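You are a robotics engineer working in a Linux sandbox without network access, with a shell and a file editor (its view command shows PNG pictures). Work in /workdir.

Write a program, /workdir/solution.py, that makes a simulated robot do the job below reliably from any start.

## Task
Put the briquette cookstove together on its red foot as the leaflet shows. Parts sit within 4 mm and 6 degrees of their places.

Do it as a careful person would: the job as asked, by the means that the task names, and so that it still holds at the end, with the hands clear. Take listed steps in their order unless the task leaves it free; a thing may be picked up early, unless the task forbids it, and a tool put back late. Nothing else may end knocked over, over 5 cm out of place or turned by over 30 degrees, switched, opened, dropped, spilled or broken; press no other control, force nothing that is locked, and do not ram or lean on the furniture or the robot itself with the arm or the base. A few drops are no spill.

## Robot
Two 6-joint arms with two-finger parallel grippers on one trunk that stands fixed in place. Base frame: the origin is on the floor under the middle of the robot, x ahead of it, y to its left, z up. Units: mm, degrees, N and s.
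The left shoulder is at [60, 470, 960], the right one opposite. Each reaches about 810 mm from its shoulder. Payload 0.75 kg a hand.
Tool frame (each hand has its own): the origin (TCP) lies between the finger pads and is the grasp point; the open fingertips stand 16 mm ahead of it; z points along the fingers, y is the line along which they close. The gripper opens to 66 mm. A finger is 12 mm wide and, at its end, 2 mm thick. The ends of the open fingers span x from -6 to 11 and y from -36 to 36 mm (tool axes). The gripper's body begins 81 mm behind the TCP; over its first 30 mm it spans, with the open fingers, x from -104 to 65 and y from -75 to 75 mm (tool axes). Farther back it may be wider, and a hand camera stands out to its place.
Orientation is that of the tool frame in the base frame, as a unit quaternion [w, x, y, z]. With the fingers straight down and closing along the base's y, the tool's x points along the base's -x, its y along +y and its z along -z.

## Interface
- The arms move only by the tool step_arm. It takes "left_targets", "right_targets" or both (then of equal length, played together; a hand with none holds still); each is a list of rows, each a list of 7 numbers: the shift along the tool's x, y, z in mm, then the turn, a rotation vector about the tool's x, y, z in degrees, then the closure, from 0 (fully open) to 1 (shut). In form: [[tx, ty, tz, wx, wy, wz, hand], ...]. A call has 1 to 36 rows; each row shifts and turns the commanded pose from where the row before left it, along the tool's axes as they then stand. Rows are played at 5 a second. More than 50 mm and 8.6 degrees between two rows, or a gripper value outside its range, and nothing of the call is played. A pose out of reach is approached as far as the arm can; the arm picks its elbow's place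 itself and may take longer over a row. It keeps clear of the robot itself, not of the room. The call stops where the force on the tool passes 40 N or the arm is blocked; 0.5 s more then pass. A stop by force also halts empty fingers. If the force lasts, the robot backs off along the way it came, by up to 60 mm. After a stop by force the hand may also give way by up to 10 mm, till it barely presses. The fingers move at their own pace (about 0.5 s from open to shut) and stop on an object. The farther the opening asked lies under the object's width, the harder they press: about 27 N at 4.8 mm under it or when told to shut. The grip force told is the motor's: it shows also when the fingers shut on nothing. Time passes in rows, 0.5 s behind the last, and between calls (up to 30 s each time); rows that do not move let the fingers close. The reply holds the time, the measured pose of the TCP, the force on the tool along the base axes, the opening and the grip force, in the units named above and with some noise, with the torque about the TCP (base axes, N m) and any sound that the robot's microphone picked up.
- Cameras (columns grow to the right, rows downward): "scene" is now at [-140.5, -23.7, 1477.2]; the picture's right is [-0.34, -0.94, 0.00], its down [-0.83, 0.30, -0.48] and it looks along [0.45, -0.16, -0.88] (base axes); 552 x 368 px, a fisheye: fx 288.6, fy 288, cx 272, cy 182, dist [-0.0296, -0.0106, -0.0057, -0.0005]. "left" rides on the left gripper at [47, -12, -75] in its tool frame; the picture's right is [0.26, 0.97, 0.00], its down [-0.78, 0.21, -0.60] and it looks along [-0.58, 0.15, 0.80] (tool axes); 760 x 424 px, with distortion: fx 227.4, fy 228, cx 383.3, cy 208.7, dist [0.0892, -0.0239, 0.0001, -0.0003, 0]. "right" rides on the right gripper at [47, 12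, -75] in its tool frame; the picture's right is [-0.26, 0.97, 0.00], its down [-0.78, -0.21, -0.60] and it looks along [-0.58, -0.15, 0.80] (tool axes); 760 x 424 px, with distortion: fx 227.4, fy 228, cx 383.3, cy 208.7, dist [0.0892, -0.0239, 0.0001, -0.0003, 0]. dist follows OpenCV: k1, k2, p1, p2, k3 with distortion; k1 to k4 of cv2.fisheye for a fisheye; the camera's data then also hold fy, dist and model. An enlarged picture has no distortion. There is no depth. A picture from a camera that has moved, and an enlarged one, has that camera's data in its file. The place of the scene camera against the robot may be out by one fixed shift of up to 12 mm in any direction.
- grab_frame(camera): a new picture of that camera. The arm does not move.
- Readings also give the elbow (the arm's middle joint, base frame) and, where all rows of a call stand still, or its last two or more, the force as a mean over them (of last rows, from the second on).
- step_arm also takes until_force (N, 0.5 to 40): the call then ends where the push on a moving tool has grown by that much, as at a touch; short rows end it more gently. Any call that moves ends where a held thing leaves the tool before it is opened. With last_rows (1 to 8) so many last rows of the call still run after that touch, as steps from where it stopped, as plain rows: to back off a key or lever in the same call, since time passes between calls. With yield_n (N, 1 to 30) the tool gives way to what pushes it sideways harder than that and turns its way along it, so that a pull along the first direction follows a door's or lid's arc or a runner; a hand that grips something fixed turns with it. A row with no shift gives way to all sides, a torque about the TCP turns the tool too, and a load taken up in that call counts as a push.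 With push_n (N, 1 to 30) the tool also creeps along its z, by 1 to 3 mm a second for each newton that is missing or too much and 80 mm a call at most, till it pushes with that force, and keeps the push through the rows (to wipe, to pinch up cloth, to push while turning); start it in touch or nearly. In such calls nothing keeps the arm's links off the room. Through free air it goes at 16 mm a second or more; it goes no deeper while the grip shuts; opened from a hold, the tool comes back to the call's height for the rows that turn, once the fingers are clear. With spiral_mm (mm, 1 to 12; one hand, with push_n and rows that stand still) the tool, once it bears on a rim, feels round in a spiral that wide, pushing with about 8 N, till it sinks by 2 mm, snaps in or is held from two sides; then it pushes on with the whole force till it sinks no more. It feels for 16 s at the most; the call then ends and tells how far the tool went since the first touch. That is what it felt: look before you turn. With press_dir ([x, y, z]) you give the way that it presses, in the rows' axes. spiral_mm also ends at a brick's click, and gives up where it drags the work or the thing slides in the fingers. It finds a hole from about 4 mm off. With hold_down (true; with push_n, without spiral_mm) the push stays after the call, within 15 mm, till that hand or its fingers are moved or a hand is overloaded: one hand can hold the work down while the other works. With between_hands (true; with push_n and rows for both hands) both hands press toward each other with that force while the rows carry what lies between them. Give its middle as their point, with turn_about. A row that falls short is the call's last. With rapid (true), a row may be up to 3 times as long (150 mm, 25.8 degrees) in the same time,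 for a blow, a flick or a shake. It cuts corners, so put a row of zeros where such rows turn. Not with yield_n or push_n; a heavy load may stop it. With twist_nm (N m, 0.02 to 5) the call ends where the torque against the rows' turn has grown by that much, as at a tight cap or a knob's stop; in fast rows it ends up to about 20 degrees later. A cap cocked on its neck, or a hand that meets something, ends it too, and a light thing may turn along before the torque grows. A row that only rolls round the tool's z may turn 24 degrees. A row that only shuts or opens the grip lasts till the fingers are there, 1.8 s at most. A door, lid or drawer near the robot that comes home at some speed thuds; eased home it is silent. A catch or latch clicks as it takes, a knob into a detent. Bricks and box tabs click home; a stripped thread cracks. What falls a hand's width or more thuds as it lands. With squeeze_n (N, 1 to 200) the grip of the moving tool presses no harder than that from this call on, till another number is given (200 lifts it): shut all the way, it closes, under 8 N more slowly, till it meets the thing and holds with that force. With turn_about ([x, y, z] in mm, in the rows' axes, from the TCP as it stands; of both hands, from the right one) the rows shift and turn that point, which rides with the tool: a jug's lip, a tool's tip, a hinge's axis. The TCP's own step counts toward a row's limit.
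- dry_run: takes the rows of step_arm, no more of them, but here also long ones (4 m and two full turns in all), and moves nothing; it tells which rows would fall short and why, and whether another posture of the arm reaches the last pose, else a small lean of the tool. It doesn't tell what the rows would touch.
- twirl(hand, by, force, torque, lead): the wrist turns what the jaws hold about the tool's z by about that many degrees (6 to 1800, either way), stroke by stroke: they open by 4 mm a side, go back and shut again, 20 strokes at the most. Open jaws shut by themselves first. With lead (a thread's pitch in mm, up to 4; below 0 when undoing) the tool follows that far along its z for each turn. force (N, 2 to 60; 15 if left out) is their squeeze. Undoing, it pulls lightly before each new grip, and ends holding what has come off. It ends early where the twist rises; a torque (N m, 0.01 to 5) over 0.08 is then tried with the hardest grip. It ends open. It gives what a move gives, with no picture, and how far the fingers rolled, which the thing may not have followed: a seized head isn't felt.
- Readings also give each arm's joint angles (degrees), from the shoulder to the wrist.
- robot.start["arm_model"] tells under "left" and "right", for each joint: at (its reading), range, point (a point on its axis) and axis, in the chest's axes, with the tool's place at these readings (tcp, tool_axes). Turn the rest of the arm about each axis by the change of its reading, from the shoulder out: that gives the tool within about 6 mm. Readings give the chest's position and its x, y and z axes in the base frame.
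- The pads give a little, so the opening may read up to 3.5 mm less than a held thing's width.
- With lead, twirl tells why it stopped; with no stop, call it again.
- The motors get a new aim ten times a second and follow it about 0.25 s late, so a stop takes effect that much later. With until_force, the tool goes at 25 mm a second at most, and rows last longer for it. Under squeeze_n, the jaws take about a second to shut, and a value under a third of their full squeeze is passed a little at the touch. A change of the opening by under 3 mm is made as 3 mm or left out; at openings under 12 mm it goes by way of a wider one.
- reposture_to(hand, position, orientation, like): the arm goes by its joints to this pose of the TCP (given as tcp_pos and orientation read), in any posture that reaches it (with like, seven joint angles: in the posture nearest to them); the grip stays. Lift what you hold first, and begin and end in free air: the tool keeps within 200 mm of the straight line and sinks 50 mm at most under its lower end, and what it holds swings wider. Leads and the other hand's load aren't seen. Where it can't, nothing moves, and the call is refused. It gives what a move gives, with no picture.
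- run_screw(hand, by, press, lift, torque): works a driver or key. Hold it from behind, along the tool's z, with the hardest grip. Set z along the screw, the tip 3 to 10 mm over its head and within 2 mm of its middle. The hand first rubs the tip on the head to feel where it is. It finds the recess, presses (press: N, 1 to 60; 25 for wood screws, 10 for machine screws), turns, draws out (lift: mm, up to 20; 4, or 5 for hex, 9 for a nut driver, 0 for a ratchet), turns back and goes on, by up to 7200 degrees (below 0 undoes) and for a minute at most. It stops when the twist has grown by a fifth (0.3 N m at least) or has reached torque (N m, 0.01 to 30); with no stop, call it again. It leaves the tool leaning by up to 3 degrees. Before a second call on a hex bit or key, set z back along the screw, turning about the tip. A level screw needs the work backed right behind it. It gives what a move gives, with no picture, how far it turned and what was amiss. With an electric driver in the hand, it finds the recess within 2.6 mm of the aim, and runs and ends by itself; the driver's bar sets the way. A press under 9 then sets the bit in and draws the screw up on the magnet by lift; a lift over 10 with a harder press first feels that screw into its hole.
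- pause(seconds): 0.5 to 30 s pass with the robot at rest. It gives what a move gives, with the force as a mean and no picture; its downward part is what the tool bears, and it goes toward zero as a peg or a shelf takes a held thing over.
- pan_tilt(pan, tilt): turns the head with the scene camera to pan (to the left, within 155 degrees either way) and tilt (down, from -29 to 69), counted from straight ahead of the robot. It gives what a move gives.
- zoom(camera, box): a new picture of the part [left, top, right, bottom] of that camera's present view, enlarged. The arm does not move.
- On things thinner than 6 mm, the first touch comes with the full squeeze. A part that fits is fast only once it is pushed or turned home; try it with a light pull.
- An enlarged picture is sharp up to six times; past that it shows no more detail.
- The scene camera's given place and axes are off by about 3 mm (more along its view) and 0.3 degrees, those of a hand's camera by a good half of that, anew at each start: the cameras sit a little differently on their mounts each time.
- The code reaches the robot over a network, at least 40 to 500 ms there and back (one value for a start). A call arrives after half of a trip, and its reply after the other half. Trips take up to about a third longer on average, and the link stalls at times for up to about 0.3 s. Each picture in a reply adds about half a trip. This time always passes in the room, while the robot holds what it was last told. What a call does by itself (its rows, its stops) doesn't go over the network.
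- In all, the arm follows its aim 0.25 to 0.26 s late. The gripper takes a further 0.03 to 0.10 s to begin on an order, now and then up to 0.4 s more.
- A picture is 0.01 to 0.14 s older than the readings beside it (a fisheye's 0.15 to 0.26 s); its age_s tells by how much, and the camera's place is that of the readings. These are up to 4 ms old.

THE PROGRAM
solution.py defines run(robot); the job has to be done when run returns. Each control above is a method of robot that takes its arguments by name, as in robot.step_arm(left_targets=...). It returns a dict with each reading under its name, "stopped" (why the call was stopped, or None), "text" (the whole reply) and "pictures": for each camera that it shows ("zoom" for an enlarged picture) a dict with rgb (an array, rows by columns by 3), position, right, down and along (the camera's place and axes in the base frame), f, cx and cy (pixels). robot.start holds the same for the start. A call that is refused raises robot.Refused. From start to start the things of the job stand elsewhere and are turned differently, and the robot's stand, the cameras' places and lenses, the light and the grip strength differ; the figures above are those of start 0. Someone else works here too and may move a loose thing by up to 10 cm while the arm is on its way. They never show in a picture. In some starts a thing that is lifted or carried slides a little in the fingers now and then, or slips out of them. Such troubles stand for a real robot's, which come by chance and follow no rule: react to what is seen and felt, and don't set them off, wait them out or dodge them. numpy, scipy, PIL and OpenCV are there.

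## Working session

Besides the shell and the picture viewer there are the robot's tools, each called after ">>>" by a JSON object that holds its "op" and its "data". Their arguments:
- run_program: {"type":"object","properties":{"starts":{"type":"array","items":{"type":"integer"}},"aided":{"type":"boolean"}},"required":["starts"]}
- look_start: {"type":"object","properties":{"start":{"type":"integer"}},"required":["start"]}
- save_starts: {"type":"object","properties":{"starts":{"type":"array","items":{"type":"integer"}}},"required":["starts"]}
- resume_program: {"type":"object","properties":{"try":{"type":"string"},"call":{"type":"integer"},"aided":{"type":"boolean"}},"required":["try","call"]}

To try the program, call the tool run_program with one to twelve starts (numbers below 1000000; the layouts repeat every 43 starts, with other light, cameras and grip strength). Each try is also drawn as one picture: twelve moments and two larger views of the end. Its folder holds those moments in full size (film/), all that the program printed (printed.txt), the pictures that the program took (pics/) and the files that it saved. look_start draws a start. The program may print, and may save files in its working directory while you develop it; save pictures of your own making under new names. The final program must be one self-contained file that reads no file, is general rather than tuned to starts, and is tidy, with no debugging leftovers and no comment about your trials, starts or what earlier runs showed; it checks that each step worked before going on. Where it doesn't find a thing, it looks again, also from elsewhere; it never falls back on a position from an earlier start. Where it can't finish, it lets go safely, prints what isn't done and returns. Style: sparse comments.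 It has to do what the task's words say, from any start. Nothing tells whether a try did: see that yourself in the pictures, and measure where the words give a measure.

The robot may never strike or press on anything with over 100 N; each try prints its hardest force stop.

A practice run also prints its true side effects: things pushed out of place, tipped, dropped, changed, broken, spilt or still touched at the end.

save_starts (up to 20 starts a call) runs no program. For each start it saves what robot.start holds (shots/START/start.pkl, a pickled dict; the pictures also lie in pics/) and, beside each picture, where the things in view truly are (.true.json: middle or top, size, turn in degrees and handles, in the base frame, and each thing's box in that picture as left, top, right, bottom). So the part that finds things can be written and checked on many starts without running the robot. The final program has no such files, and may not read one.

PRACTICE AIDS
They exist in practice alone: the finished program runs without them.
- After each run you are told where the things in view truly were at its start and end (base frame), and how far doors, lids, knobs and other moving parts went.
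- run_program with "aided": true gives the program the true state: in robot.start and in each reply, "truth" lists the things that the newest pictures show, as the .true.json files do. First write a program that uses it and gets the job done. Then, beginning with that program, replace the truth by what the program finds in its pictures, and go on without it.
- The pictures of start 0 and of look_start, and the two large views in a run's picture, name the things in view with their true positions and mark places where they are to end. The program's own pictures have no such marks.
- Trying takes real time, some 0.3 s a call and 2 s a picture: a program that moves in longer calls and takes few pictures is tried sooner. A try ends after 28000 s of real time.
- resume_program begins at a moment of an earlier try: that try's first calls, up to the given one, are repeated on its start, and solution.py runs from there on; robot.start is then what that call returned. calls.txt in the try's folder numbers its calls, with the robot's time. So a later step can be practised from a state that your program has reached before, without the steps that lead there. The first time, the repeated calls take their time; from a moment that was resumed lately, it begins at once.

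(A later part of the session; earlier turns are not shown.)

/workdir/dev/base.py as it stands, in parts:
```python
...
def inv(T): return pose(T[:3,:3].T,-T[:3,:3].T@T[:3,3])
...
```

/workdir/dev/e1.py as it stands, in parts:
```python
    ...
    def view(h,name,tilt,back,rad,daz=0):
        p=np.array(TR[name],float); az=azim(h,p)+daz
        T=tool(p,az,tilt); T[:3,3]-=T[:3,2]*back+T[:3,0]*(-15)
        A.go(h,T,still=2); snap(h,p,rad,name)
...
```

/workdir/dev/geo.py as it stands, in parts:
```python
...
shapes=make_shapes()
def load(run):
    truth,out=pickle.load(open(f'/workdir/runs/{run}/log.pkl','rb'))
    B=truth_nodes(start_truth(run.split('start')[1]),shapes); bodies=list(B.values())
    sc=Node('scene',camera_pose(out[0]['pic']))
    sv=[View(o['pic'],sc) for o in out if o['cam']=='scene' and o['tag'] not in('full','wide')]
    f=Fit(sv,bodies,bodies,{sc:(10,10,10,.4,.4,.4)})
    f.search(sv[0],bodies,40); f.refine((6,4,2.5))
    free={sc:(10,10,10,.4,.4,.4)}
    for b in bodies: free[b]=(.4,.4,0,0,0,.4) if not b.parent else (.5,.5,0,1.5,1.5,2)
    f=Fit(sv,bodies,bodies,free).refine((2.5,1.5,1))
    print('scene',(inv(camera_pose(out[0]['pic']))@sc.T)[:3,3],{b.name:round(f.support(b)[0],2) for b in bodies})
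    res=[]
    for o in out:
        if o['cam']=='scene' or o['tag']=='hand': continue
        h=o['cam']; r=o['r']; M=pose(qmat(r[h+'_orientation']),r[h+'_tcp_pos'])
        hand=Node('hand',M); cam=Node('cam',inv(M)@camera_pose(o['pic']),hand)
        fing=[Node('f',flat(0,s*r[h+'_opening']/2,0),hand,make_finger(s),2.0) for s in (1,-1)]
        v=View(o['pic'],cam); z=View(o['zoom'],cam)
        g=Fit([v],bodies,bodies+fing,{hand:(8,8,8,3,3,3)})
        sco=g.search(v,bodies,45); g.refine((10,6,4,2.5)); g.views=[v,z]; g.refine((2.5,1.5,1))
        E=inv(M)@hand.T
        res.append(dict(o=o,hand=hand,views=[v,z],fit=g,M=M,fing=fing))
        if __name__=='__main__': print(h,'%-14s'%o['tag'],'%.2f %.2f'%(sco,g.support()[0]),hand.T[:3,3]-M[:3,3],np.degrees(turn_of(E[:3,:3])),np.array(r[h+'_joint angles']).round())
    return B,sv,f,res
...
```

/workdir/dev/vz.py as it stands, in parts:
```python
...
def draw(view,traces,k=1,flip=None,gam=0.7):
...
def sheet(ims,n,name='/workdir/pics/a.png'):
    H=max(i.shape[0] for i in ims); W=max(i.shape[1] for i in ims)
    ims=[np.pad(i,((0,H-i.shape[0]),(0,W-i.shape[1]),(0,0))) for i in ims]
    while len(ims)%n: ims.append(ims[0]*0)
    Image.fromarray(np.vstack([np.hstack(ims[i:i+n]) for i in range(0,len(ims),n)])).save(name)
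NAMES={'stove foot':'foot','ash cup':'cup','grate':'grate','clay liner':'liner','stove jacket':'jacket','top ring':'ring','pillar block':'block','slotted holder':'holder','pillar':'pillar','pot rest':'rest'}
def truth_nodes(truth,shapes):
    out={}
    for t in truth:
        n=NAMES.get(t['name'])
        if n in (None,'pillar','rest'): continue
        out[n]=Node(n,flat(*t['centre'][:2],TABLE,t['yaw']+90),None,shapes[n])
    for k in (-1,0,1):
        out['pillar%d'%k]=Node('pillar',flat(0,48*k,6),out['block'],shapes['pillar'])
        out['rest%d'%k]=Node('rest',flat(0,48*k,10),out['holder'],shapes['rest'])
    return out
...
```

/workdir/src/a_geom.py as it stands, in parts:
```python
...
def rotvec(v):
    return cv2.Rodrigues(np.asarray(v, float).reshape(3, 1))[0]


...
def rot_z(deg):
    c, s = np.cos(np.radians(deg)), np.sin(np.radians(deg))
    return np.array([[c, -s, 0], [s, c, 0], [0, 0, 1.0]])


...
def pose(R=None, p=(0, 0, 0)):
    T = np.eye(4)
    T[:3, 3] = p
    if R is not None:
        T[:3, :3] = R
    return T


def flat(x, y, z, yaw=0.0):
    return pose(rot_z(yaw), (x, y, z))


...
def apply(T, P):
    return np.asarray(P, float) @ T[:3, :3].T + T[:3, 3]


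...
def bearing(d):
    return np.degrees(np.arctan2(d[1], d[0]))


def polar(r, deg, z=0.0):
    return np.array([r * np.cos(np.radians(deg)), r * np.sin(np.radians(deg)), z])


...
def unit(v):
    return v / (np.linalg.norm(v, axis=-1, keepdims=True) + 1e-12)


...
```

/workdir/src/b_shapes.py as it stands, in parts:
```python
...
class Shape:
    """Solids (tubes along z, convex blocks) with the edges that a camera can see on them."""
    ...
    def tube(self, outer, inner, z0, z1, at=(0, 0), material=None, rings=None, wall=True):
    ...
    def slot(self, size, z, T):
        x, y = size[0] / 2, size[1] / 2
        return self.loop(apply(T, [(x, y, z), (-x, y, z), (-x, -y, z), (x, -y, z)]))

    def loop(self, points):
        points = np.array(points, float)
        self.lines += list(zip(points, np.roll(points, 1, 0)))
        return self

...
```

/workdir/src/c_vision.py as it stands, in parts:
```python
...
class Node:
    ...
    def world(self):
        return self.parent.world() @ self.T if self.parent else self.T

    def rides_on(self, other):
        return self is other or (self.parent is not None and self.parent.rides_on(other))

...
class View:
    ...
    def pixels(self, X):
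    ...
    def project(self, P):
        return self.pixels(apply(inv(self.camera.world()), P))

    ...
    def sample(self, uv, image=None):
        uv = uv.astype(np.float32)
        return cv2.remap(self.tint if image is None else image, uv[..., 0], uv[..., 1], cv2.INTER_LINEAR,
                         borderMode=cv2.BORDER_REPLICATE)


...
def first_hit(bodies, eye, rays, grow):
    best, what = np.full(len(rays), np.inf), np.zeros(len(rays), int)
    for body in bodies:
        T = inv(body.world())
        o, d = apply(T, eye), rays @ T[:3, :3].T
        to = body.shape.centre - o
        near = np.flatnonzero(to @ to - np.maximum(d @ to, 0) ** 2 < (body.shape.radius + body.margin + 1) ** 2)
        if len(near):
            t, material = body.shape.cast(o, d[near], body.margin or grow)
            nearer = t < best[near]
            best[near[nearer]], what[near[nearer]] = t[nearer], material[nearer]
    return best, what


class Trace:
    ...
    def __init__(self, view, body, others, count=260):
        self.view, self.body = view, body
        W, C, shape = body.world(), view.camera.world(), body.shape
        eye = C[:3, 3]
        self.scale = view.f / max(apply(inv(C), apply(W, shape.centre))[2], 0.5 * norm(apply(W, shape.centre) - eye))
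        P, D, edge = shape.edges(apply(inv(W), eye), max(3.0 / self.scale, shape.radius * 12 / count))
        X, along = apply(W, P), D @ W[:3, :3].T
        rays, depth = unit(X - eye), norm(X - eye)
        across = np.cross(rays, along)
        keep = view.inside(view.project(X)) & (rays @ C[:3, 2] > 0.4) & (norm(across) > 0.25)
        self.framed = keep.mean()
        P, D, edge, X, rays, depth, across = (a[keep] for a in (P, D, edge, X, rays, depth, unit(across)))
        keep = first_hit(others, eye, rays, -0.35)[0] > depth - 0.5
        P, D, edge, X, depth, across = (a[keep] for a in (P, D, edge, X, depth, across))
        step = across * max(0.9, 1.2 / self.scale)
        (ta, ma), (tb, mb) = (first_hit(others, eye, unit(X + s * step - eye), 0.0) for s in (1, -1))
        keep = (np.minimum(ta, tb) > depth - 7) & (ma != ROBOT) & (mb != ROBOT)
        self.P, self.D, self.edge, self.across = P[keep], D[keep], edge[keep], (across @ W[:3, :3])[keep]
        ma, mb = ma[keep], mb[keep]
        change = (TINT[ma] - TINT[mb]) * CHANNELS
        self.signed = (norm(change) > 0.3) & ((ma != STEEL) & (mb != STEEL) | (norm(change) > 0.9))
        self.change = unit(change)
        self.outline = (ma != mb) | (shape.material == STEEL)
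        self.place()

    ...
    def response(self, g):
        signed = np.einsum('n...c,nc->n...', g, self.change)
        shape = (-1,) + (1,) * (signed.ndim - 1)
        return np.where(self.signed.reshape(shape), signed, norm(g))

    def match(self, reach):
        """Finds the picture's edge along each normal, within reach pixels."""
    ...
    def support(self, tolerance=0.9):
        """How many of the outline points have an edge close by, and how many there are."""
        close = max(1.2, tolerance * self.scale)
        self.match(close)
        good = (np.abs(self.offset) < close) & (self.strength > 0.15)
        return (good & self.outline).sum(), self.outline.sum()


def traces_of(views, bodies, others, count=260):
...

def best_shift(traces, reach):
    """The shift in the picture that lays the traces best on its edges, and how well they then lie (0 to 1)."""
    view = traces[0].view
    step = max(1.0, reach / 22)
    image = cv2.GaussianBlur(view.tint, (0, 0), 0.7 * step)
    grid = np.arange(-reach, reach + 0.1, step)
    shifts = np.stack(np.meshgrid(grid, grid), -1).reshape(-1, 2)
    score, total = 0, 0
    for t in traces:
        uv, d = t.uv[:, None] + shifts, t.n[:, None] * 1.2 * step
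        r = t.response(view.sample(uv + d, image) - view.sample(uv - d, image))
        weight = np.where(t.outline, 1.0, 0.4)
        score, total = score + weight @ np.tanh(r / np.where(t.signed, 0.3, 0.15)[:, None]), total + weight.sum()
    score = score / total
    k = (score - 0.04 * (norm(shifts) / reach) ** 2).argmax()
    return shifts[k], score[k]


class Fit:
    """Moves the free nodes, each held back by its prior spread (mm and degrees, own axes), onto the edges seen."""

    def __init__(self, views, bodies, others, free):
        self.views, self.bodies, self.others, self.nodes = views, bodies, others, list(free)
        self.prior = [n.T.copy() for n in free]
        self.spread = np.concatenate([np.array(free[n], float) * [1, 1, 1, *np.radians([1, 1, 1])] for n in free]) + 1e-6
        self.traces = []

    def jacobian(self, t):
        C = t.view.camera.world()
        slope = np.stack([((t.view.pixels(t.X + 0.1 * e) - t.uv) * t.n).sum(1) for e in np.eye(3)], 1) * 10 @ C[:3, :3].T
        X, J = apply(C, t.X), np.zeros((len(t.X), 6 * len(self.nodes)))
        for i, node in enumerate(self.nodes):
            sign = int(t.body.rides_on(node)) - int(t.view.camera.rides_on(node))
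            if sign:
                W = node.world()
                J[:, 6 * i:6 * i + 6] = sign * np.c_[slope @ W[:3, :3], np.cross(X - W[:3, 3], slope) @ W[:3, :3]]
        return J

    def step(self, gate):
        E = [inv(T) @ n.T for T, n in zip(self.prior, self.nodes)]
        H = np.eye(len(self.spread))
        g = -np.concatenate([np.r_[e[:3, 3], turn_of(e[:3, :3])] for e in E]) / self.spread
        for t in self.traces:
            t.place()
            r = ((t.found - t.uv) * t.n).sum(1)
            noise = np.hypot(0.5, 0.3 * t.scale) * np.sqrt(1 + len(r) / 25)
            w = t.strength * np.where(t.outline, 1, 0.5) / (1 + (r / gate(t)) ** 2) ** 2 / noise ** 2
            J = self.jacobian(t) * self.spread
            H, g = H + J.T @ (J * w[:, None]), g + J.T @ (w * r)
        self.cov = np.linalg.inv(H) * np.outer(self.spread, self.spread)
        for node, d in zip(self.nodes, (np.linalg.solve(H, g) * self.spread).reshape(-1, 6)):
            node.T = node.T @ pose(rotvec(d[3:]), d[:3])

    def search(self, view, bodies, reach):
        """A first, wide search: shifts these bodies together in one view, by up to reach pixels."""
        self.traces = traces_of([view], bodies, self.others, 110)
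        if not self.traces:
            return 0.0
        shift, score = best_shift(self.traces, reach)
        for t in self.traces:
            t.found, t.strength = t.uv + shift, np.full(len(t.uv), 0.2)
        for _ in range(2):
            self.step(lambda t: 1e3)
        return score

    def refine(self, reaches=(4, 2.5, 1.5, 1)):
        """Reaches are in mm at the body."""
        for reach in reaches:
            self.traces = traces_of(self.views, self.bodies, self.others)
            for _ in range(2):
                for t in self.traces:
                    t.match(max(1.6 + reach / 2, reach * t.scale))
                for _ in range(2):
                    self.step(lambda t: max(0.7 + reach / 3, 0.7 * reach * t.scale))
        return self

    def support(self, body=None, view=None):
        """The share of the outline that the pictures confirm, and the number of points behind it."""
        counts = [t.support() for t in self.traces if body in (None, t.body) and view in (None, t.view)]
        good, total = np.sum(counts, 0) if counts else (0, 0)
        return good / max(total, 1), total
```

View /workdir/pics/a.png

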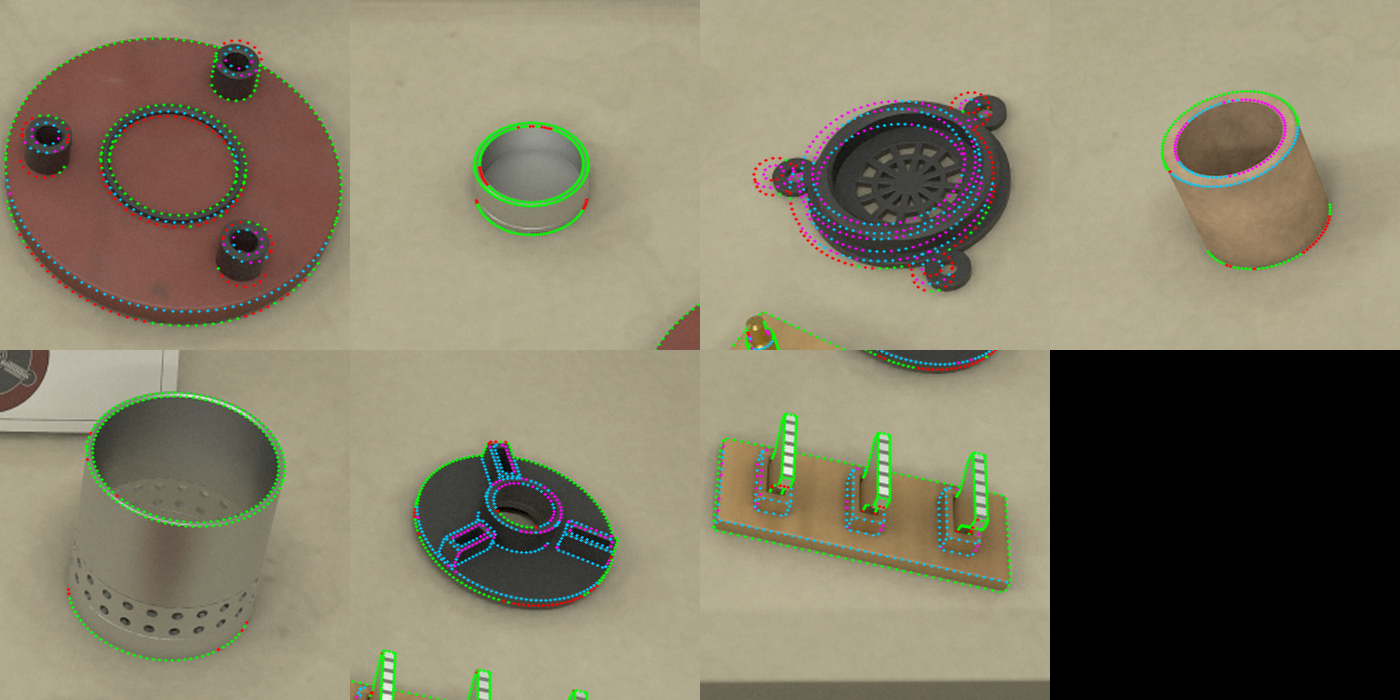

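```bash
cd /workdir/src && python3 - <<'E'
s=open('c_vision.py').read()
s=s.replace('''    best, what = np.full(len(rays), np.inf), np.zeros(len(rays), int)
    for body in bodies:
''','''    best, what, who = np.full(len(rays), np.inf), np.zeros(len(rays), int), np.full(len(rays), None)
    for body in bodies:
''').replace('''            best[near[nearer]], what[near[nearer]] = t[nearer], material[nearer]
    return best, what
''','''            best[near[nearer]], what[near[nearer]], who[near[nearer]] = t[nearer], material[nearer], body
    return best, what, who
''').replace('''        (ta, ma), (tb, mb) = (first_hit(others, eye, unit(X + s * step - eye), 0.0) for s in (1, -1))
        keep = (np.minimum(ta, tb) > depth - 7) & (ma != ROBOT) & (mb != ROBOT)
''','''        sides = [first_hit(others, eye, unit(X + s * step - eye), 0.0) for s in (1, -1)]
        keep = np.all([(t > depth - np.where(who == body, 24, 7)) & (m != ROBOT) for t, m, who in sides], 0)
        ma, mb = sides[0][1], sides[1][1]
''')
a=s.index('def best_shift'); b=s.index('class Fit:')
s=s[:a]+s[b:]
a=s.index('    def jacobian'); b=s.index('    def step')
s=s[:a]+'''    def jacobian(self, t):
        """How each point moves in the picture with each free coordinate, counted in prior spreads."""
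        C = t.view.camera.world()
        slope = np.stack([t.view.pixels(t.X + 0.1 * e) - t.uv for e in np.eye(3)], 2) * 10 @ C[:3, :3].T
        X, J = apply(C, t.X), np.zeros((len(t.X), 2, 6 * len(self.nodes)))
        for i, node in enumerate(self.nodes):
            sign = int(t.body.rides_on(node)) - int(t.view.camera.rides_on(node))
            if sign:
                W = node.world()
                spin = np.cross((X - W[:3, 3])[:, None], slope)
                J[..., 6 * i:6 * i + 6] = sign * np.concatenate([slope @ W[:3, :3], spin @ W[:3, :3]], 2)
        return J * self.spread

    def move(self, x):
        for node, d in zip(self.nodes, (x * self.spread).reshape(-1, 6)):
            node.T = node.T @ pose(rotvec(d[3:]), d[:3])

'''+s[b:]
s=s.replace("J = self.jacobian(t) * self.spread\n","J = np.einsum('nik,ni->nk', self.jacobian(t), t.n)\n")
s=s.replace('''        for node, d in zip(self.nodes, (np.linalg.solve(H, g) * self.spread).reshape(-1, 6)):
            node.T = node.T @ pose(rotvec(d[3:]), d[:3])
''','''        self.move(np.linalg.solve(H, g))
''')
a=s.index('    def search'); b=s.index('    def refine')
s=s[:a]+'''    def search(self):
        """A wide search over the priors, from blurred to sharp. Returns how well the edges then lie (0 to 1)."""
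        self.traces = traces_of(self.views, self.bodies, self.others, 90)
        if not self.traces:
            return 0.0
        rng = np.random.default_rng(0)
        Js = [self.jacobian(t) for t in self.traces]
        count = sum(len(J) for J in Js)
        swing = {v: np.sqrt(np.concatenate([(J ** 2).sum((1, 2)) for t, J in zip(self.traces, Js) if t.view is v]).mean())
                 for v in {t.view for t in self.traces}}
        x = rng.normal(size=(3000, len(self.spread))) * 1.3
        x[0] = 0
        for level in (0.16, 0.11, 0.075, 0.05, 0.03):
            blur = {v: max(1.0, level * swing[v]) for v in swing}
            images = {v: cv2.GaussianBlur(v.tint, (0, 0), 0.7 * blur[v]) for v in swing}
            score, total, H = 0, 0, np.eye(len(self.spread))
            for t, J in zip(self.traces, Js):
                uv = (t.uv[..., None] + J @ x.T).transpose(0, 2, 1)
                d = t.n[:, None] * 1.2 * blur[t.view]
                r = t.response(t.view.sample(uv + d, images[t.view]) - t.view.sample(uv - d, images[t.view]))
                weight = np.where(t.outline, 1.0, 0.4)
                score = score + weight @ np.tanh(r / np.where(t.signed, 0.3, 0.15)[:, None])
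                total += weight.sum()
                H += np.einsum('nik,nil->kl', J, J) * 3 / (count * blur[t.view] ** 2)
            score = score / total
            order = np.argsort(0.003 * (x ** 2).sum(1) - score)[:40]
            best, merit = x[order[0]], score[order[0]]
            x = np.vstack([x[order], np.repeat(x[order], 24, 0) + rng.multivariate_normal(0 * best, np.linalg.inv(H), 960)])
        self.move(best)
        return merit

'''+s[b:]
open('c_vision.py','w').write(s)
s=open('../dev/vz.py').read()
s=s.replace("None,shapes[n])\n","None,shapes[n])\n        if n=='grate': out[n].T=out[n].T@flat(-10,0,0)\n")
open('../dev/vz.py','w').write(s)
s=open('../dev/geo.py').read()
s=s.replace("f.search(sv[0],bodies,40); f.refine((6,4,2.5))","f.search(); f.refine((6,4,2.5))").replace("sco=g.search(v,bodies,45); g.refine((10,6,4,2.5))","sco=g.search(); g.refine((6,4,2.5))").replace("(8,8,8,3,3,3)","(7,7,7,3.5,3.5,3.5)").replace("round(f.support(b)[0],2)","round(float(f.support(b)[0]),2)")
open('../dev/geo.py','w').write(s)
E
cd ..; python3 dev/geo.py 008_start8
```

```text
scene [-6.72  1.06  4.29] {'foot': 0.71, 'cup': 0.89, 'grate': 0.77, 'liner': 0.92, 'jacket': 0.88, 'ring': 0.77, 'block': 1.0, 'holder': 0.99, 'pillar': 0.94, 'rest': 0.92}
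left stove foot     0.78 0.77 [-3.35 -8.79  6.39] [-4.11 -2.15  6.03] [59. 53.  0. 44. -0. 63.  0.]
left stove foot     0.80 0.79 [-3.25 -6.63 -5.25] [-3.11  2.85  6.14] [ 47.  56.   0.  42.  32.  65. -67.]
left stove foot     0.73 0.77 [ -9.7  -14.13  14.06] [ 0.62 -4.79  5.12] [ 72.  56.   0.  43. -32.  65.  67.]
left ash cup        0.64 0.83 [-3.68 -8.5   4.87] [-5.12 -2.85  5.98] [43. 52.  0. 50.  0. 60.  0.]
left ash cup        0.79 0.85 [-3.07 -5.04 -2.83] [-3.82  2.95  5.92] [ 32.  56.   0.  41.  27.  67. -63.]
left ash cup        0.58 0.81 [ -6.7  -13.14  12.4 ] [-0.22 -5.16  5.12] [ 53.  56.   0.  40. -26.  68.  62.]
left grate          0.63 0.72 [ 6.53 -3.96  5.98] [-3.77 -0.86  5.47] [34. 36.  0. 77.  0. 68. -0.]
left grate          0.79 0.78 [-2.54 -2.98 -0.04] [-2.74  3.2   7.1 ] [ 21.  27.   0.  95.  28.  49. -75.]
left grate          0.70 0.79 [ -1.63 -15.29   9.77] [ 1.16 -3.88  6.74] [ 46.  25.   0.  96. -29.  48.  75.]
left clay liner     0.53 0.85 [ 2.61 -0.22  5.67] [-5.11 -1.59  5.99] [11. 24.  0. 93.  0. 62. -0.]
left clay liner     0.51 0.92 [-4.67 -0.32 -0.05] [-2.64  3.09  7.47] [ -3.  18.   0. 108.  31.  45. -80.]
left clay liner     0.59 0.95 [  3.45 -14.19  10.37] [ 0.18 -3.87  4.58] [ 25.  17.   0. 108. -30.  45.  79.]
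right stove foot     0.76 0.83 [-4.26 -5.98  6.94] [-4.27  0.83  3.54] [44. 28.  0. 87.  0. 65. -0.]
right stove foot     0.73 0.75 [ -2.28 -13.28   0.61] [1.12 3.25 4.8 ] [ 58.  22.   0. 103. -30.  46.  78.]
right stove foot     0.72 0.73 [ 2.34 -8.18  9.78] [-1.39 -3.55  4.26] [ 31.  21.   0. 103.  31.  46. -78.]
right stove jacket   0.72 0.81 [-2.92 -5.52  8.5 ] [-4.93  0.77  1.56] [29. 52.  0. 38.  1. 90. -0.]
right stove jacket   0.74 0.86 [-3.78 -9.46  1.15] [-0.45  4.32  3.93] [ 40.  39.   0.  69. -23.  61.  64.]
right stove jacket   0.74 0.82 [ 0.35 -8.01 10.82] [-2.41 -3.82  3.64] [ 18.  37.   0.  69.  24.  61. -65.]
right top ring       0.81 0.91 [-0.5   0.55  8.14] [-4.32  2.41  4.62] [10. 23.  0. 99.  1. 59. -1.]
right top ring       0.76 0.92 [-5.03 -7.73  2.02] [1.66 4.09 5.46] [ 25.  15.   0. 113. -31.  43.  82.]
right top ring       0.68 0.76 [ 2.98 -3.51 10.5 ] [-1.41 -2.95  4.85] [ -5.  14.   0. 114.  34.  43. -83.]
right slotted holder 0.83 0.89 [-4.82 -2.29  5.66] [-4.09  0.83  4.73] [ 26.   3.   0. 128.   1.  50.  -1.]
right slotted holder 0.75 0.82 [ -6.26 -12.15  -0.11] [2.12 2.39 5.27] [ 49.  -4.   0. 139. -37.  40.  96.]
right slotted holder 0.76 0.83 [ 3.55 -3.01  8.66] [-0.56 -3.68  4.98] [  4.  -4.   0. 139.  38.  40. -97.]
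13.895651817321777
```

```bash
cd /workdir && cat > dev/dims.py <<'E'
import sys; sys.argv=['x']
__name__='dims'
exec(open('/workdir/dev/geo.py').read())
from collections import defaultdict
acc=defaultdict(list); ALL=[]
for run in ('008_start4','008_start8','008_start12'):
    B,sv,f,res=load(run); bodies=list(B.values())
    good=[r for r in res if r['fit'].support()[0]>.7]
    for it in range(2):
        views=sv+[r['views'][1] for r in good]
        free={n:(1,1,0,0,0,1) if not n.parent else (.5,.5,0,1.5,1.5,2) for n in bodies}
        G=Fit([],bodies,bodies,free)
        for k in range(2):
            G.traces=f.traces+[t for r in good for t in r['fit'].traces]
            for t in G.traces: t.match(max(2,1.2*t.scale))
            G.step(lambda t:max(1,.7*t.scale))
        f.refine((1.5,1))
        for r in good: r['fit'].refine((1.5,1))
    for g in [f]+[r['fit'] for r in good]:
        for t in g.traces:
            if t.scale<1.7: continue
            t.match(2.0*t.scale); sh=t.body.shape; T=inv(t.view.camera.world())@t.body.world()
            for e in np.unique(t.edge):
                m=(t.edge==e)&(t.strength>.3)
                if not m.any(): continue
                if e<len(sh.rings):
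                    x,y,r,z=sh.rings[e]; key=(t.body.name,'ring',r,z); rad=unit((t.P[m]-[x,y,0])*[1,1,0])
                elif e<len(sh.rings)+len(sh.lines):
                    a,b=sh.lines[e-len(sh.rings)]; mid=(a+b)/2; d=unit(b-a)
                    if abs(d[2])>.99 or t.body.name in('block',): continue
                    if t.body.name=='ring': R=rot_z(round(bearing(mid)/120)*120); c=R@[SLOT_RADIUS,0,0]
                    elif t.body.name=='holder' and mid[2]>9 and abs(mid[0])<20 and abs(mid[1])<70: R=np.eye(3); c=np.array([0,round(mid[1]/48)*48,0])
                    else: R=np.eye(3); c=np.zeros(3)
                    l=(mid-c)@R; key=(t.body.name,'line',round(l[0] if t.body.name=='ring' else abs(l[0]),1),round(abs(l[1]),1),round(l[2],1))
                    o=np.array([0,np.sign(l[1]),0]) if abs((d@R)[0])>.99 else np.array([np.sign(l[0]),0,0]); rad=np.tile(R@o,(m.sum(),1))
                else:
                    x,y,r,z0,z1=sh.walls[(e-len(sh.rings)-len(sh.lines))//2]; key=(t.body.name,'wall',r); rad=unit((t.P[m]-[x,y,0])*[1,1,0])
                J=np.c_[((t.view.pixels(apply(T,t.P[m]+.1*rad))-t.uv[m])*t.n[m]).sum(1),((t.view.pixels(apply(T,t.P[m]+.1*UP))-t.uv[m])*t.n[m]).sum(1)]*10
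                acc[key].append(np.c_[J,t.offset[m]]/t.scale)
    ALL+=[(run,r['o']['cam'],np.array(r['o']['r'][r['o']['cam']+'_joint angles']),r['M'],r['hand'].T,r['fit'].cov,r['o']['qc']) for r in good]
    if run=='008_start4':
        ims=[]
        for tag in ('stove foot','grate','top ring','slotted holder'):
            r=[r for r in good if r['o']['tag']==tag][-1]; v=r['views'][1]; c=v.project(apply(B[NAMES[tag]].world(),[0,0,15]))
            x=int(np.clip(759-c[0],190,570)); ims.append(draw(v,r['fit'].traces,2,gam=.55)[:,2*x-380:2*x+380])
        sheet(ims,2)
pickle.dump(ALL,open('/workdir/dev/handposes.pkl','wb'))
for k in sorted(acc):
    A=np.vstack(acc[k]); x=np.zeros(2)
    if len(A)<40: continue
    for i in range(20):
        r=A[:,2]-A[:,:2]@x; w=1/(1+(r/.5)**2); x=np.linalg.solve(A[:,:2].T@(A[:,:2]*w[:,None])+np.eye(2),A[:,:2].T@(w*A[:,2]))
    print(*k,'n',len(A),'d',x.round(1),'mad %.2f'%np.median(abs(r)))
E
python3 dev/dims.py
```

```text
scene [11.69 -5.65 -4.33] {'foot': 0.77, 'cup': 0.93, 'grate': 0.7, 'liner': 0.94, 'jacket': 0.91, 'ring': 0.82, 'block': 1.0, 'holder': 0.99, 'pillar': 0.0, 'rest': 0.95}
scene [-6.72  1.06  4.29] {'foot': 0.71, 'cup': 0.89, 'grate': 0.77, 'liner': 0.92, 'jacket': 0.88, 'ring': 0.77, 'block': 1.0, 'holder': 0.99, 'pillar': 0.94, 'rest': 0.92}
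scene [ -5.65 -10.6    2.65] {'foot': 0.74, 'cup': 0.89, 'grate': 0.77, 'liner': 0.89, 'jacket': 0.91, 'ring': 0.65, 'holder': 0.9, 'block': 1.0, 'pillar': 0.0, 'rest': 0.93}
cup ring 26.5 22 n 1690 d [-0.3  0. ] mad 0.21
cup ring 29 0 n 921 d [-0.2  0.2] mad 0.42
cup ring 29 22 n 2015 d [-0. -0.] mad 0.19
cup wall 29 n 377 d [-0.1  0. ] mad 0.38
foot ring 6.6 32 n 507 d [ 0.1 -1.2] mad 0.96
foot ring 11 12 n 424 d [-0.2  0.5] mad 0.56
foot ring 11 32 n 846 d [-0.3 -1.3] mad 0.92
foot ring 30.5 12 n 531 d [-0.   1.9] mad 0.17
foot ring 30.5 16 n 896 d [-0.1 -0.6] mad 0.20
foot ring 34.5 12 n 474 d [-0.6  1.7] mad 0.36
foot ring 34.5 16 n 1015 d [-0.3  0.5] mad 0.21
foot ring 80 0 n 601 d [-0.3  0.2] mad 0.30
foot ring 80 12 n 1971 d [-0.   0.3] mad 0.17
foot wall 11 n 470 d [-0.3 -0. ] mad 0.76
foot wall 80 n 86 d [-0. -0.] mad 0.23
grate ring 5 6 n 262 d [-0.4 -1.1] mad 0.86
grate ring 10 0 n 185 d [0.2 0. ] mad 0.67
grate ring 10 6 n 378 d [ 0.5 -0.7] mad 0.71
grate ring 38.5 6 n 392 d [-0.1 -0.9] mad 0.28
grate ring 38.5 18 n 715 d [-0.3 -1.9] mad 0.45
grate ring 44 18 n 615 d [0.3 0.8] mad 0.33
grate ring 46 6 n 412 d [ 0.2 -0.3] mad 0.22
grate ring 46 16 n 449 d [0.3 0.6] mad 0.22
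grate ring 52 0 n 406 d [-0.1  0.6] mad 0.22
grate ring 52 6 n 608 d [-0.1 -0.2] mad 0.37
grate wall 10 n 42 d [ 0.2 -0. ] mad 0.39
grate wall 46 n 66 d [ 0.3 -0. ] mad 0.21
holder line 0.0 8.0 10.0 n 277 d [0.7 0.7] mad 0.36
holder line 0.0 8.0 22.0 n 347 d [0.7 0.3] mad 0.33
holder line 0.0 75.0 0.0 n 104 d [-0.4  0.3] mad 0.19
holder line 0.0 75.0 10.0 n 258 d [-0.   0.1] mad 0.27
holder line 16.0 0.0 10.0 n 148 d [0.  0.2] mad 0.13
holder line 16.0 0.0 22.0 n 225 d [ 0.1 -0. ] mad 0.16
holder line 27.5 0.0 0.0 n 451 d [0.1 1. ] mad 0.14
holder line 27.5 0.0 10.0 n 870 d [-0.  -0.4] mad 0.12
jacket ring 47 100 n 726 d [-0.  -0.2] mad 0.16
jacket ring 50 0 n 478 d [0.1 0.3] mad 0.27
jacket ring 50 100 n 735 d [-0.1  0.4] mad 0.28
jacket wall 50 n 482 d [-0.  0.] mad 0.22
liner ring 30 72 n 1079 d [-1.1 -0.1] mad 0.15
liner ring 37 0 n 599 d [-0.1  0.8] mad 0.19
liner ring 37 72 n 1416 d [ 0.1 -0.2] mad 0.12
liner wall 37 n 901 d [0. 0.] mad 0.11
pillar ring 6 52 n 156 d [-0.1 -0.1] mad 0.10
pillar wall 4 n 112 d [-0.3 -0. ] mad 0.36
pillar wall 6 n 321 d [-0.4 -0. ] mad 0.24
rest line 0.0 3.0 39.5 n 2365 d [-0.1  0.1] mad 0.15
rest line 11.0 0.0 18.0 n 71 d [-0.3 -0.1] mad 0.52
rest line 16.0 3.0 25.0 n 977 d [ 0.1 -0.1] mad 0.28
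rest line 21.0 0.0 32.0 n 164 d [ 0.2 -1. ] mad 0.23
rest line 21.0 0.0 39.5 n 302 d [-0.1  0.8] mad 0.25
ring line -14.0 0.0 27.0 n 114 d [-0.6 -0.1] mad 0.35
ring line -11.5 0.0 27.0 n 58 d [-0.9 -0.4] mad 0.40
ring line -0.0 3.5 27.0 n 472 d [-0.1 -0.9] mad 0.24
ring line 0.0 6.0 13.0 n 283 d [-0.2  0.6] mad 0.21
ring line 0.0 6.0 27.0 n 553 d [ 0.1 -0. ] mad 0.39
ring line 11.5 0.0 27.0 n 58 d [0.1 0.7] mad 0.59
ring line 14.0 0.0 27.0 n 101 d [-0.3 -0.5] mad 0.22
ring ring 17 31 n 326 d [0.9 1.3] mad 0.30
ring ring 21 13 n 216 d [0.6 0.6] mad 0.17
ring ring 21 31 n 442 d [0.8 0.6] mad 0.47
ring ring 56 8 n 415 d [-0.1  0.7] mad 0.27
ring ring 56 13 n 1102 d [-0.   0.4] mad 0.18
ring wall 21 n 118 d [ 0.3 -0. ] mad 0.56
```

View /workdir/pics/a.png

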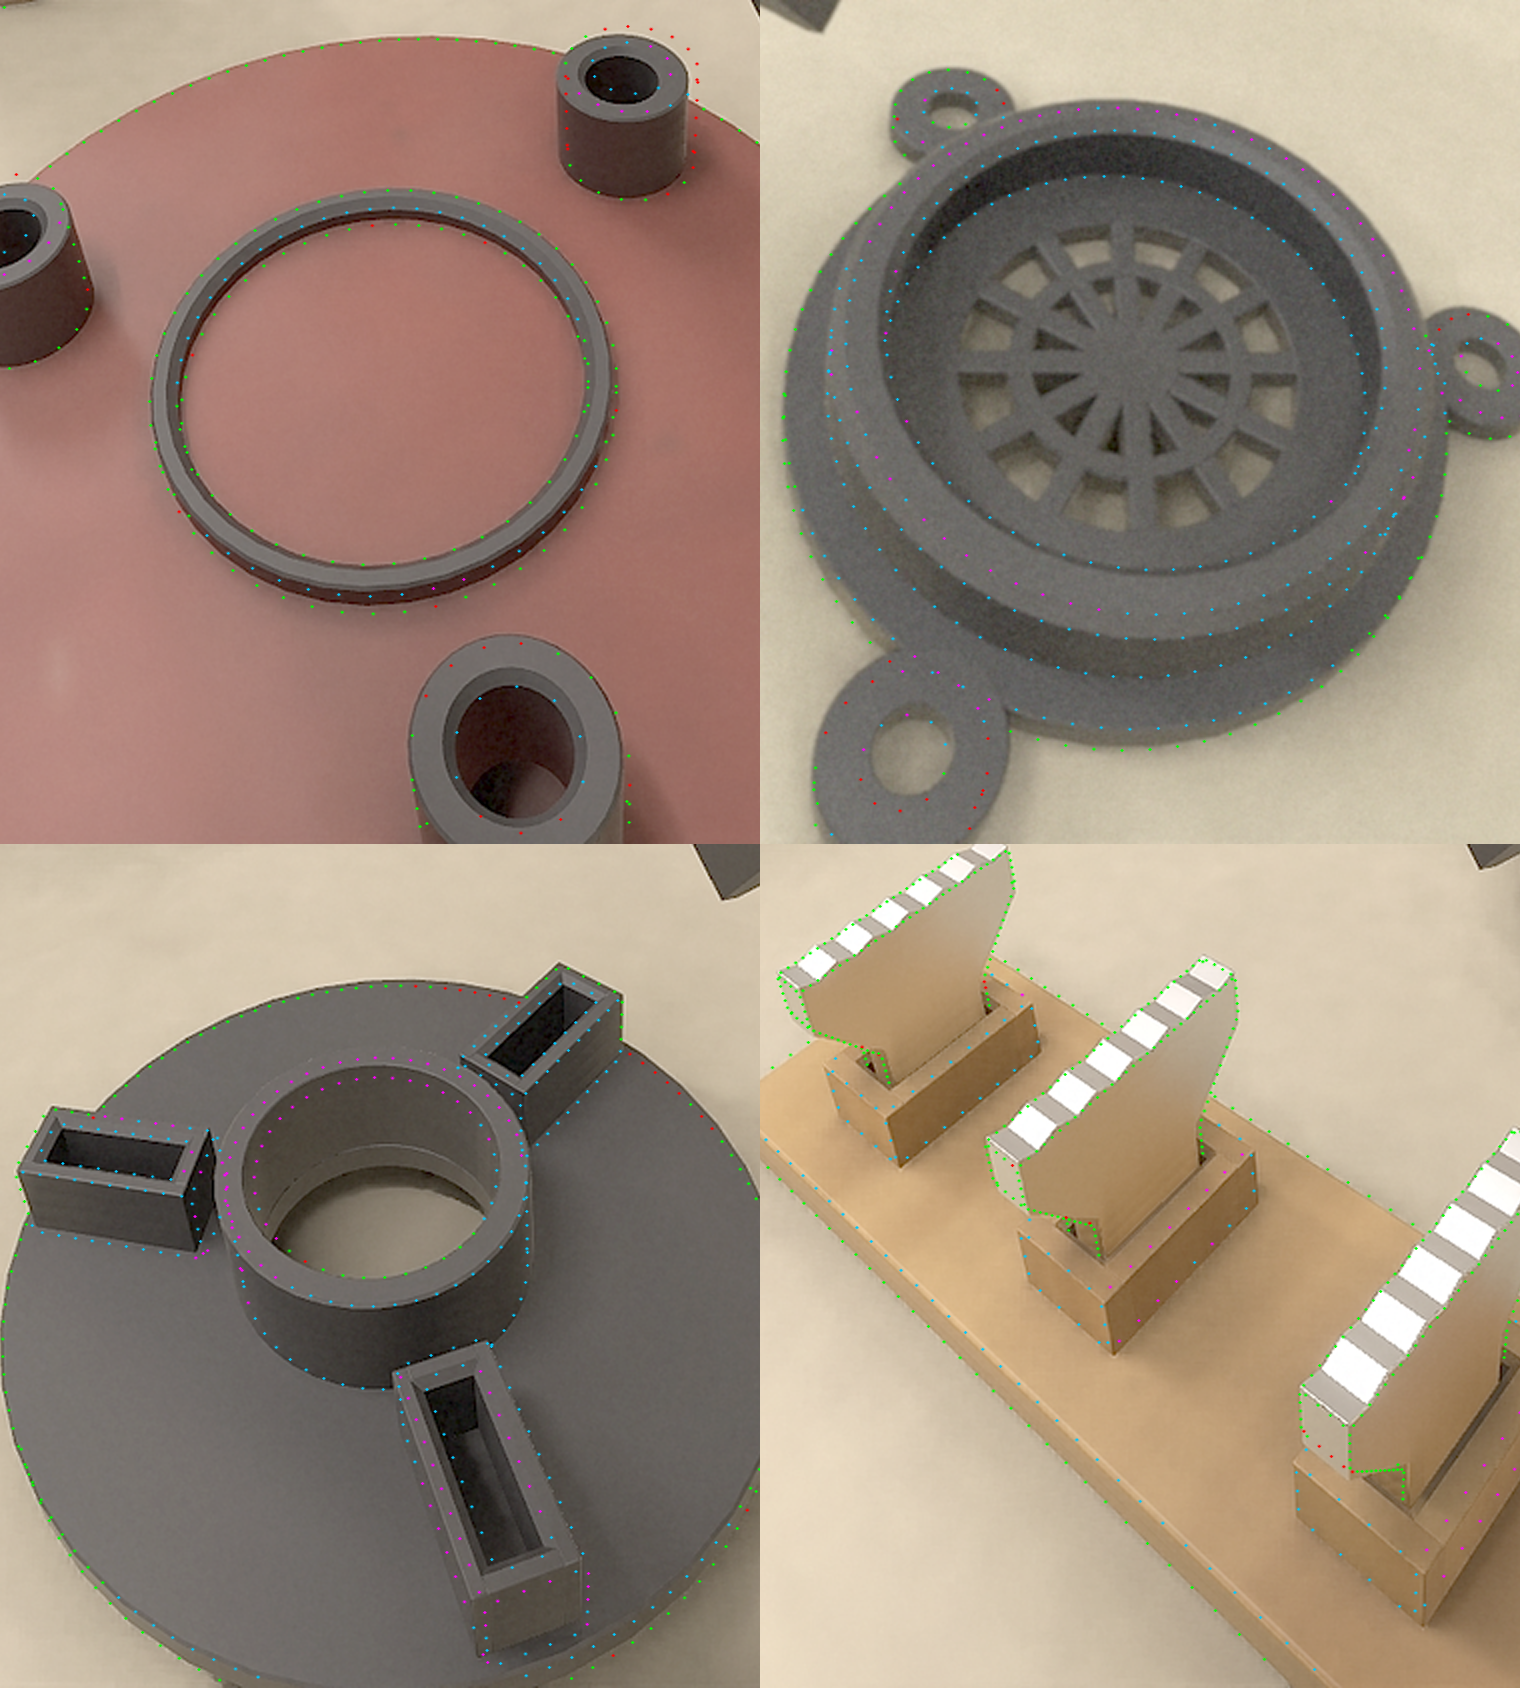

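```bash
cd /workdir && cat > dev/dims2.py <<'E'
import sys; sys.argv=['x']
__name__='dims'
exec(open('/workdir/dev/geo.py').read())
D=dict(sr=60,so=11,si=6.6,sc=8,sz=31,pz=14,ro=34,ri=30.3,rz=17,pb=13.5,
 go=46.3,gi=38.2,gic=40,giz=16.3,goz=16.3,gf=5.5,gfl=5,eo=11.5,ei=5,ez=5.5,gh=27,gr=52,
 f0=8.5,f1=13.5,co=22,ci=18,bl=27.4,bw=12,bz=27,br=40,sl=22.8,sw=7,sz2=26,spig=45,
 ci2=26.3,li=29,ji=47,tw=11,t1=18,t2=31,top=39.5,hw=17.4,hl=32,pr=6,pp=4,ps=52,hole=7)
def mk(d):
    g=type('o',(),d)
    foot = Shape(RED).tube(80, 0, 0, g.pz,rings=[(80,0),(80,g.pb)]).tube(g.ro, g.ri, g.pz, g.rz, material=BLACK, rings=[(g.ro, g.pz), (g.ro, g.rz), (g.ri, g.rz-.7), (g.ri, g.pz)], wall=False)
    grate = Shape(BLACK).tube(g.gr, g.gh, 0, g.gf, wall=False, rings=[(g.gr, 0), (g.gr, g.gf)]).tube(g.go, g.gi, g.gf, g.goz, rings=[(g.go, g.gf), (g.go, g.goz), (g.gi, g.giz), (g.gi, g.gfl)]).tube(g.go-1.5,g.gi+1.5,g.goz,18,rings=[],wall=False)
    grate.tube(30, 0, 0, 4, rings=[], wall=False)
    ring = Shape(BLACK).tube(g.spig, 40, 0, g.f0, rings=[(g.spig, 0)], wall=False).tube(56, g.ci, g.f0, g.f1, rings=[(56, g.f0), (56, g.f1)]).tube(g.co, g.ci, g.f1, 31)
    for a in THIRDS:
        at = polar(g.sr, a)
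        foot.tube(g.so, g.si, g.pz, 32, at, BLACK,rings=[(g.so,g.pz),(g.so,32),(g.si,g.sz)])
        grate.tube(g.eo, g.ei, 0, g.ez, at)
        T = pose(rot_z(a), polar(g.br, a))
        ring.box((g.bl, g.bw), g.f1, g.bz, T).slot((g.sl, g.sw), g.sz2, T)
    rest = Shape(STEEL)
    outline = np.array([(g.tw, 0), (g.tw, g.t1), (21, g.t2), (21, g.top), (-21, g.top), (-21, g.t2), (-g.tw, g.t1), (-g.tw, 0)], float)
    faces = [np.c_[outline[:, 0], np.full(8, y), outline[:, 1]] for y in (-3, 3)]
    rest.loop(faces[0]).loop(faces[1]).lines.extend(zip(*faces))
    rest.block(np.vstack([f[1:7] for f in faces])).block(np.vstack([f[[0, 1, 6, 7]] for f in faces]))
    block = Shape(WOOD).box((55, 150), 0, 26)
    holder = Shape(WOOD).box((55, 150), 0, 10)
    for k in (-1, 0, 1):
        block.rings.append((0, k * RACK_PITCH, g.hole, 26))
        holder.box((g.hl, g.hw), 10, 22, flat(0, k * RACK_PITCH, 0))
    return dict(foot=foot, grate=grate, ring=ring, rest=rest, block=block, holder=holder,
        cup=Shape(STEEL).tube(29, g.ci2, 0, 22).tube(27, 0, 0, 3, rings=[], wall=False),
        pillar=Shape(BRASS).tube(g.pr, 0, 0, g.ps).tube(g.pp, 0, g.ps, 62, rings=[]),
        liner=Shape(CLAY).tube(37, g.li, 0, 72), jacket=Shape(STEEL).tube(50, g.ji, 0, 100))
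def onto(sh,t):
    P=t.P.copy()
    for e in np.unique(t.edge):
        m=t.edge==e
        if e<len(sh.rings): x,y,r,z=sh.rings[e]; P[m]=unit((P[m]-[x,y,0])*[1,1,0])*r+[x,y,z]
        elif e<len(sh.rings)+len(sh.lines): a,b=sh.lines[e-len(sh.rings)]; d=unit(b-a); P[m]=a+np.outer((P[m]-a)@d,d)
        else: x,y,r,*_=sh.walls[(e-len(sh.rings)-len(sh.lines))//2]; P[m,:2]=unit(P[m,:2]-[x,y])*r+[x,y]
    return P
shapes=mk(D); RUNS=[]
for run in ('008_start4','008_start8','008_start12'):
    B,sv,f,res=load(run); good=[r for r in res if r['fit'].support()[0]>.7]; bodies=list(B.values())
    free={n:(1,1,0,0,0,1) if not n.parent else (.5,.5,0,1.5,1.5,2) for n in bodies}; free[sv[0].camera]=(10,10,10,1,1,1)
    for r in good: free[r['hand']]=(10,10,10,4,4,4)
    RUNS.append((run,bodies,f,good,Fit([],bodies,bodies,free)))
K=list(D)
for it in range(5):
    var=[mk({**D,k:D[k]+.1}) for k in K]; S=np.eye(len(K))*.5; b=np.zeros(len(K)); back=[]
    for run,bodies,f,good,G in RUNS:
        for n in bodies: n.shape=shapes[n.name]
        tr=traces_of(f.views,bodies,bodies,400)+[t for r in good for t in traces_of(r['views'],bodies,bodies+r['fing'],400)]
        n=len(G.spread); H=np.zeros((n+len(K),)*2); g=np.zeros(n+len(K))
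        for t in tr:
            t.match(max(2,(1.5 if it<2 else .9)*t.scale)); T=inv(t.view.camera.world())@t.body.world()
            Jd=np.stack([((t.view.pixels(apply(T,onto(v[t.body.name],t)))-t.uv)*t.n).sum(1)*10 for v in var],1)
            J=np.c_[np.einsum('nik,ni->nk',G.jacobian(t),t.n),Jd]; w=t.strength/(1+(t.offset/max(1,(1 if it<2 else .5)*t.scale))**2)**2/(1+(.3*t.scale)**2)/4
            H+=J.T@(J*w[:,None]); g+=J.T@(w*t.offset)
        A=np.linalg.inv(H[:n,:n]+np.eye(n)); C=H[:n,n:]; S+=H[n:,n:]-C.T@A@C; b+=g[n:]-C.T@A@g[:n]; back.append((G,A,C,g[:n]))
    x=np.linalg.solve(S,b)
    for G,A,C,g in back: G.move(A@(g-C@x))
    D={k:D[k]+v for k,v in zip(K,x)}; shapes=mk(D)
print({k:round(float(v),1) for k,v in D.items()})
ALL=[]
for run,bodies,f,good,G in RUNS:
    for n in bodies: n.shape=shapes[n.name]
    f.refine((1,)); print({b.name:round(float(f.support(b)[0]),2) for b in bodies})
    for r in good: r['fit'].refine((1,))
    ALL+=[(run,r['o']['cam'],np.array(r['o']['r'][r['o']['cam']+'_joint angles']),r['M'],r['hand'].T,r['fit'].cov,r['o']['qc']) for r in good]
pickle.dump(ALL,open('/workdir/dev/handposes.pkl','wb'))
E
python3 dev/dims2.py
```

```text
scene [11.11 -4.4  -3.92] {'foot': 0.88, 'cup': 0.92, 'grate': 0.99, 'liner': 0.94, 'jacket': 0.9, 'ring': 0.84, 'block': 1.0, 'holder': 1.0, 'pillar': 0.0, 'rest': 0.96}
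scene [-6.77  2.64  4.17] {'foot': 0.84, 'cup': 0.89, 'grate': 1.0, 'liner': 0.88, 'jacket': 0.88, 'ring': 0.82, 'block': 1.0, 'holder': 1.0, 'pillar': 0.95, 'rest': 0.96}
scene [-5.89 -9.4   2.97] {'foot': 0.82, 'cup': 0.9, 'grate': 0.98, 'liner': 0.89, 'jacket': 0.91, 'ring': 0.63, 'holder': 1.0, 'block': 1.0, 'pillar': 0.0, 'rest': 0.95}
{'sr': 60.3, 'so': 10.9, 'si': 6.0, 'sc': 10.5, 'sz': 31.3, 'pz': 15.4, 'ro': 34.1, 'ri': 30.3, 'rz': 17.4, 'pb': 13.3, 'go': 46.4, 'gi': 38.1, 'gic': 42.5, 'giz': 15.3, 'goz': 15.7, 'gf': 5.0, 'gfl': 4.9, 'eo': 11.4, 'ei': 4.7, 'ez': 4.4, 'gh': 29.5, 'gr': 52.0, 'f0': 8.5, 'f1': 13.1, 'co': 22.0, 'ci': 18.0, 'bl': 26.6, 'bw': 12.4, 'bz': 26.0, 'br': 40.1, 'sl': 22.5, 'sw': 6.4, 'sz2': 25.3, 'spig': 45.6, 'ci2': 26.2, 'li': 28.9, 'ji': 47.0, 'tw': 10.1, 't1': 18.5, 't2': 30.3, 'top': 39.7, 'hw': 17.5, 'hl': 32.1, 'pr': 5.6, 'pp': 3.6, 'ps': 50.7, 'hole': 7.0}
{'foot': 0.89, 'cup': 0.91, 'grate': 1.0, 'liner': 0.95, 'jacket': 0.91, 'ring': 0.84, 'block': 1.0, 'holder': 1.0, 'pillar': 0.0, 'rest': 0.97}
{'foot': 0.89, 'cup': 0.89, 'grate': 1.0, 'liner': 0.9, 'jacket': 0.88, 'ring': 0.83, 'block': 1.0, 'holder': 0.98, 'pillar': 0.97, 'rest': 0.93}
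{'foot': 0.79, 'cup': 0.9, 'grate': 1.0, 'liner': 0.89, 'jacket': 0.91, 'ring': 0.64, 'holder': 1.0, 'block': 1.0, 'pillar': 0.0, 'rest': 0.98}
```

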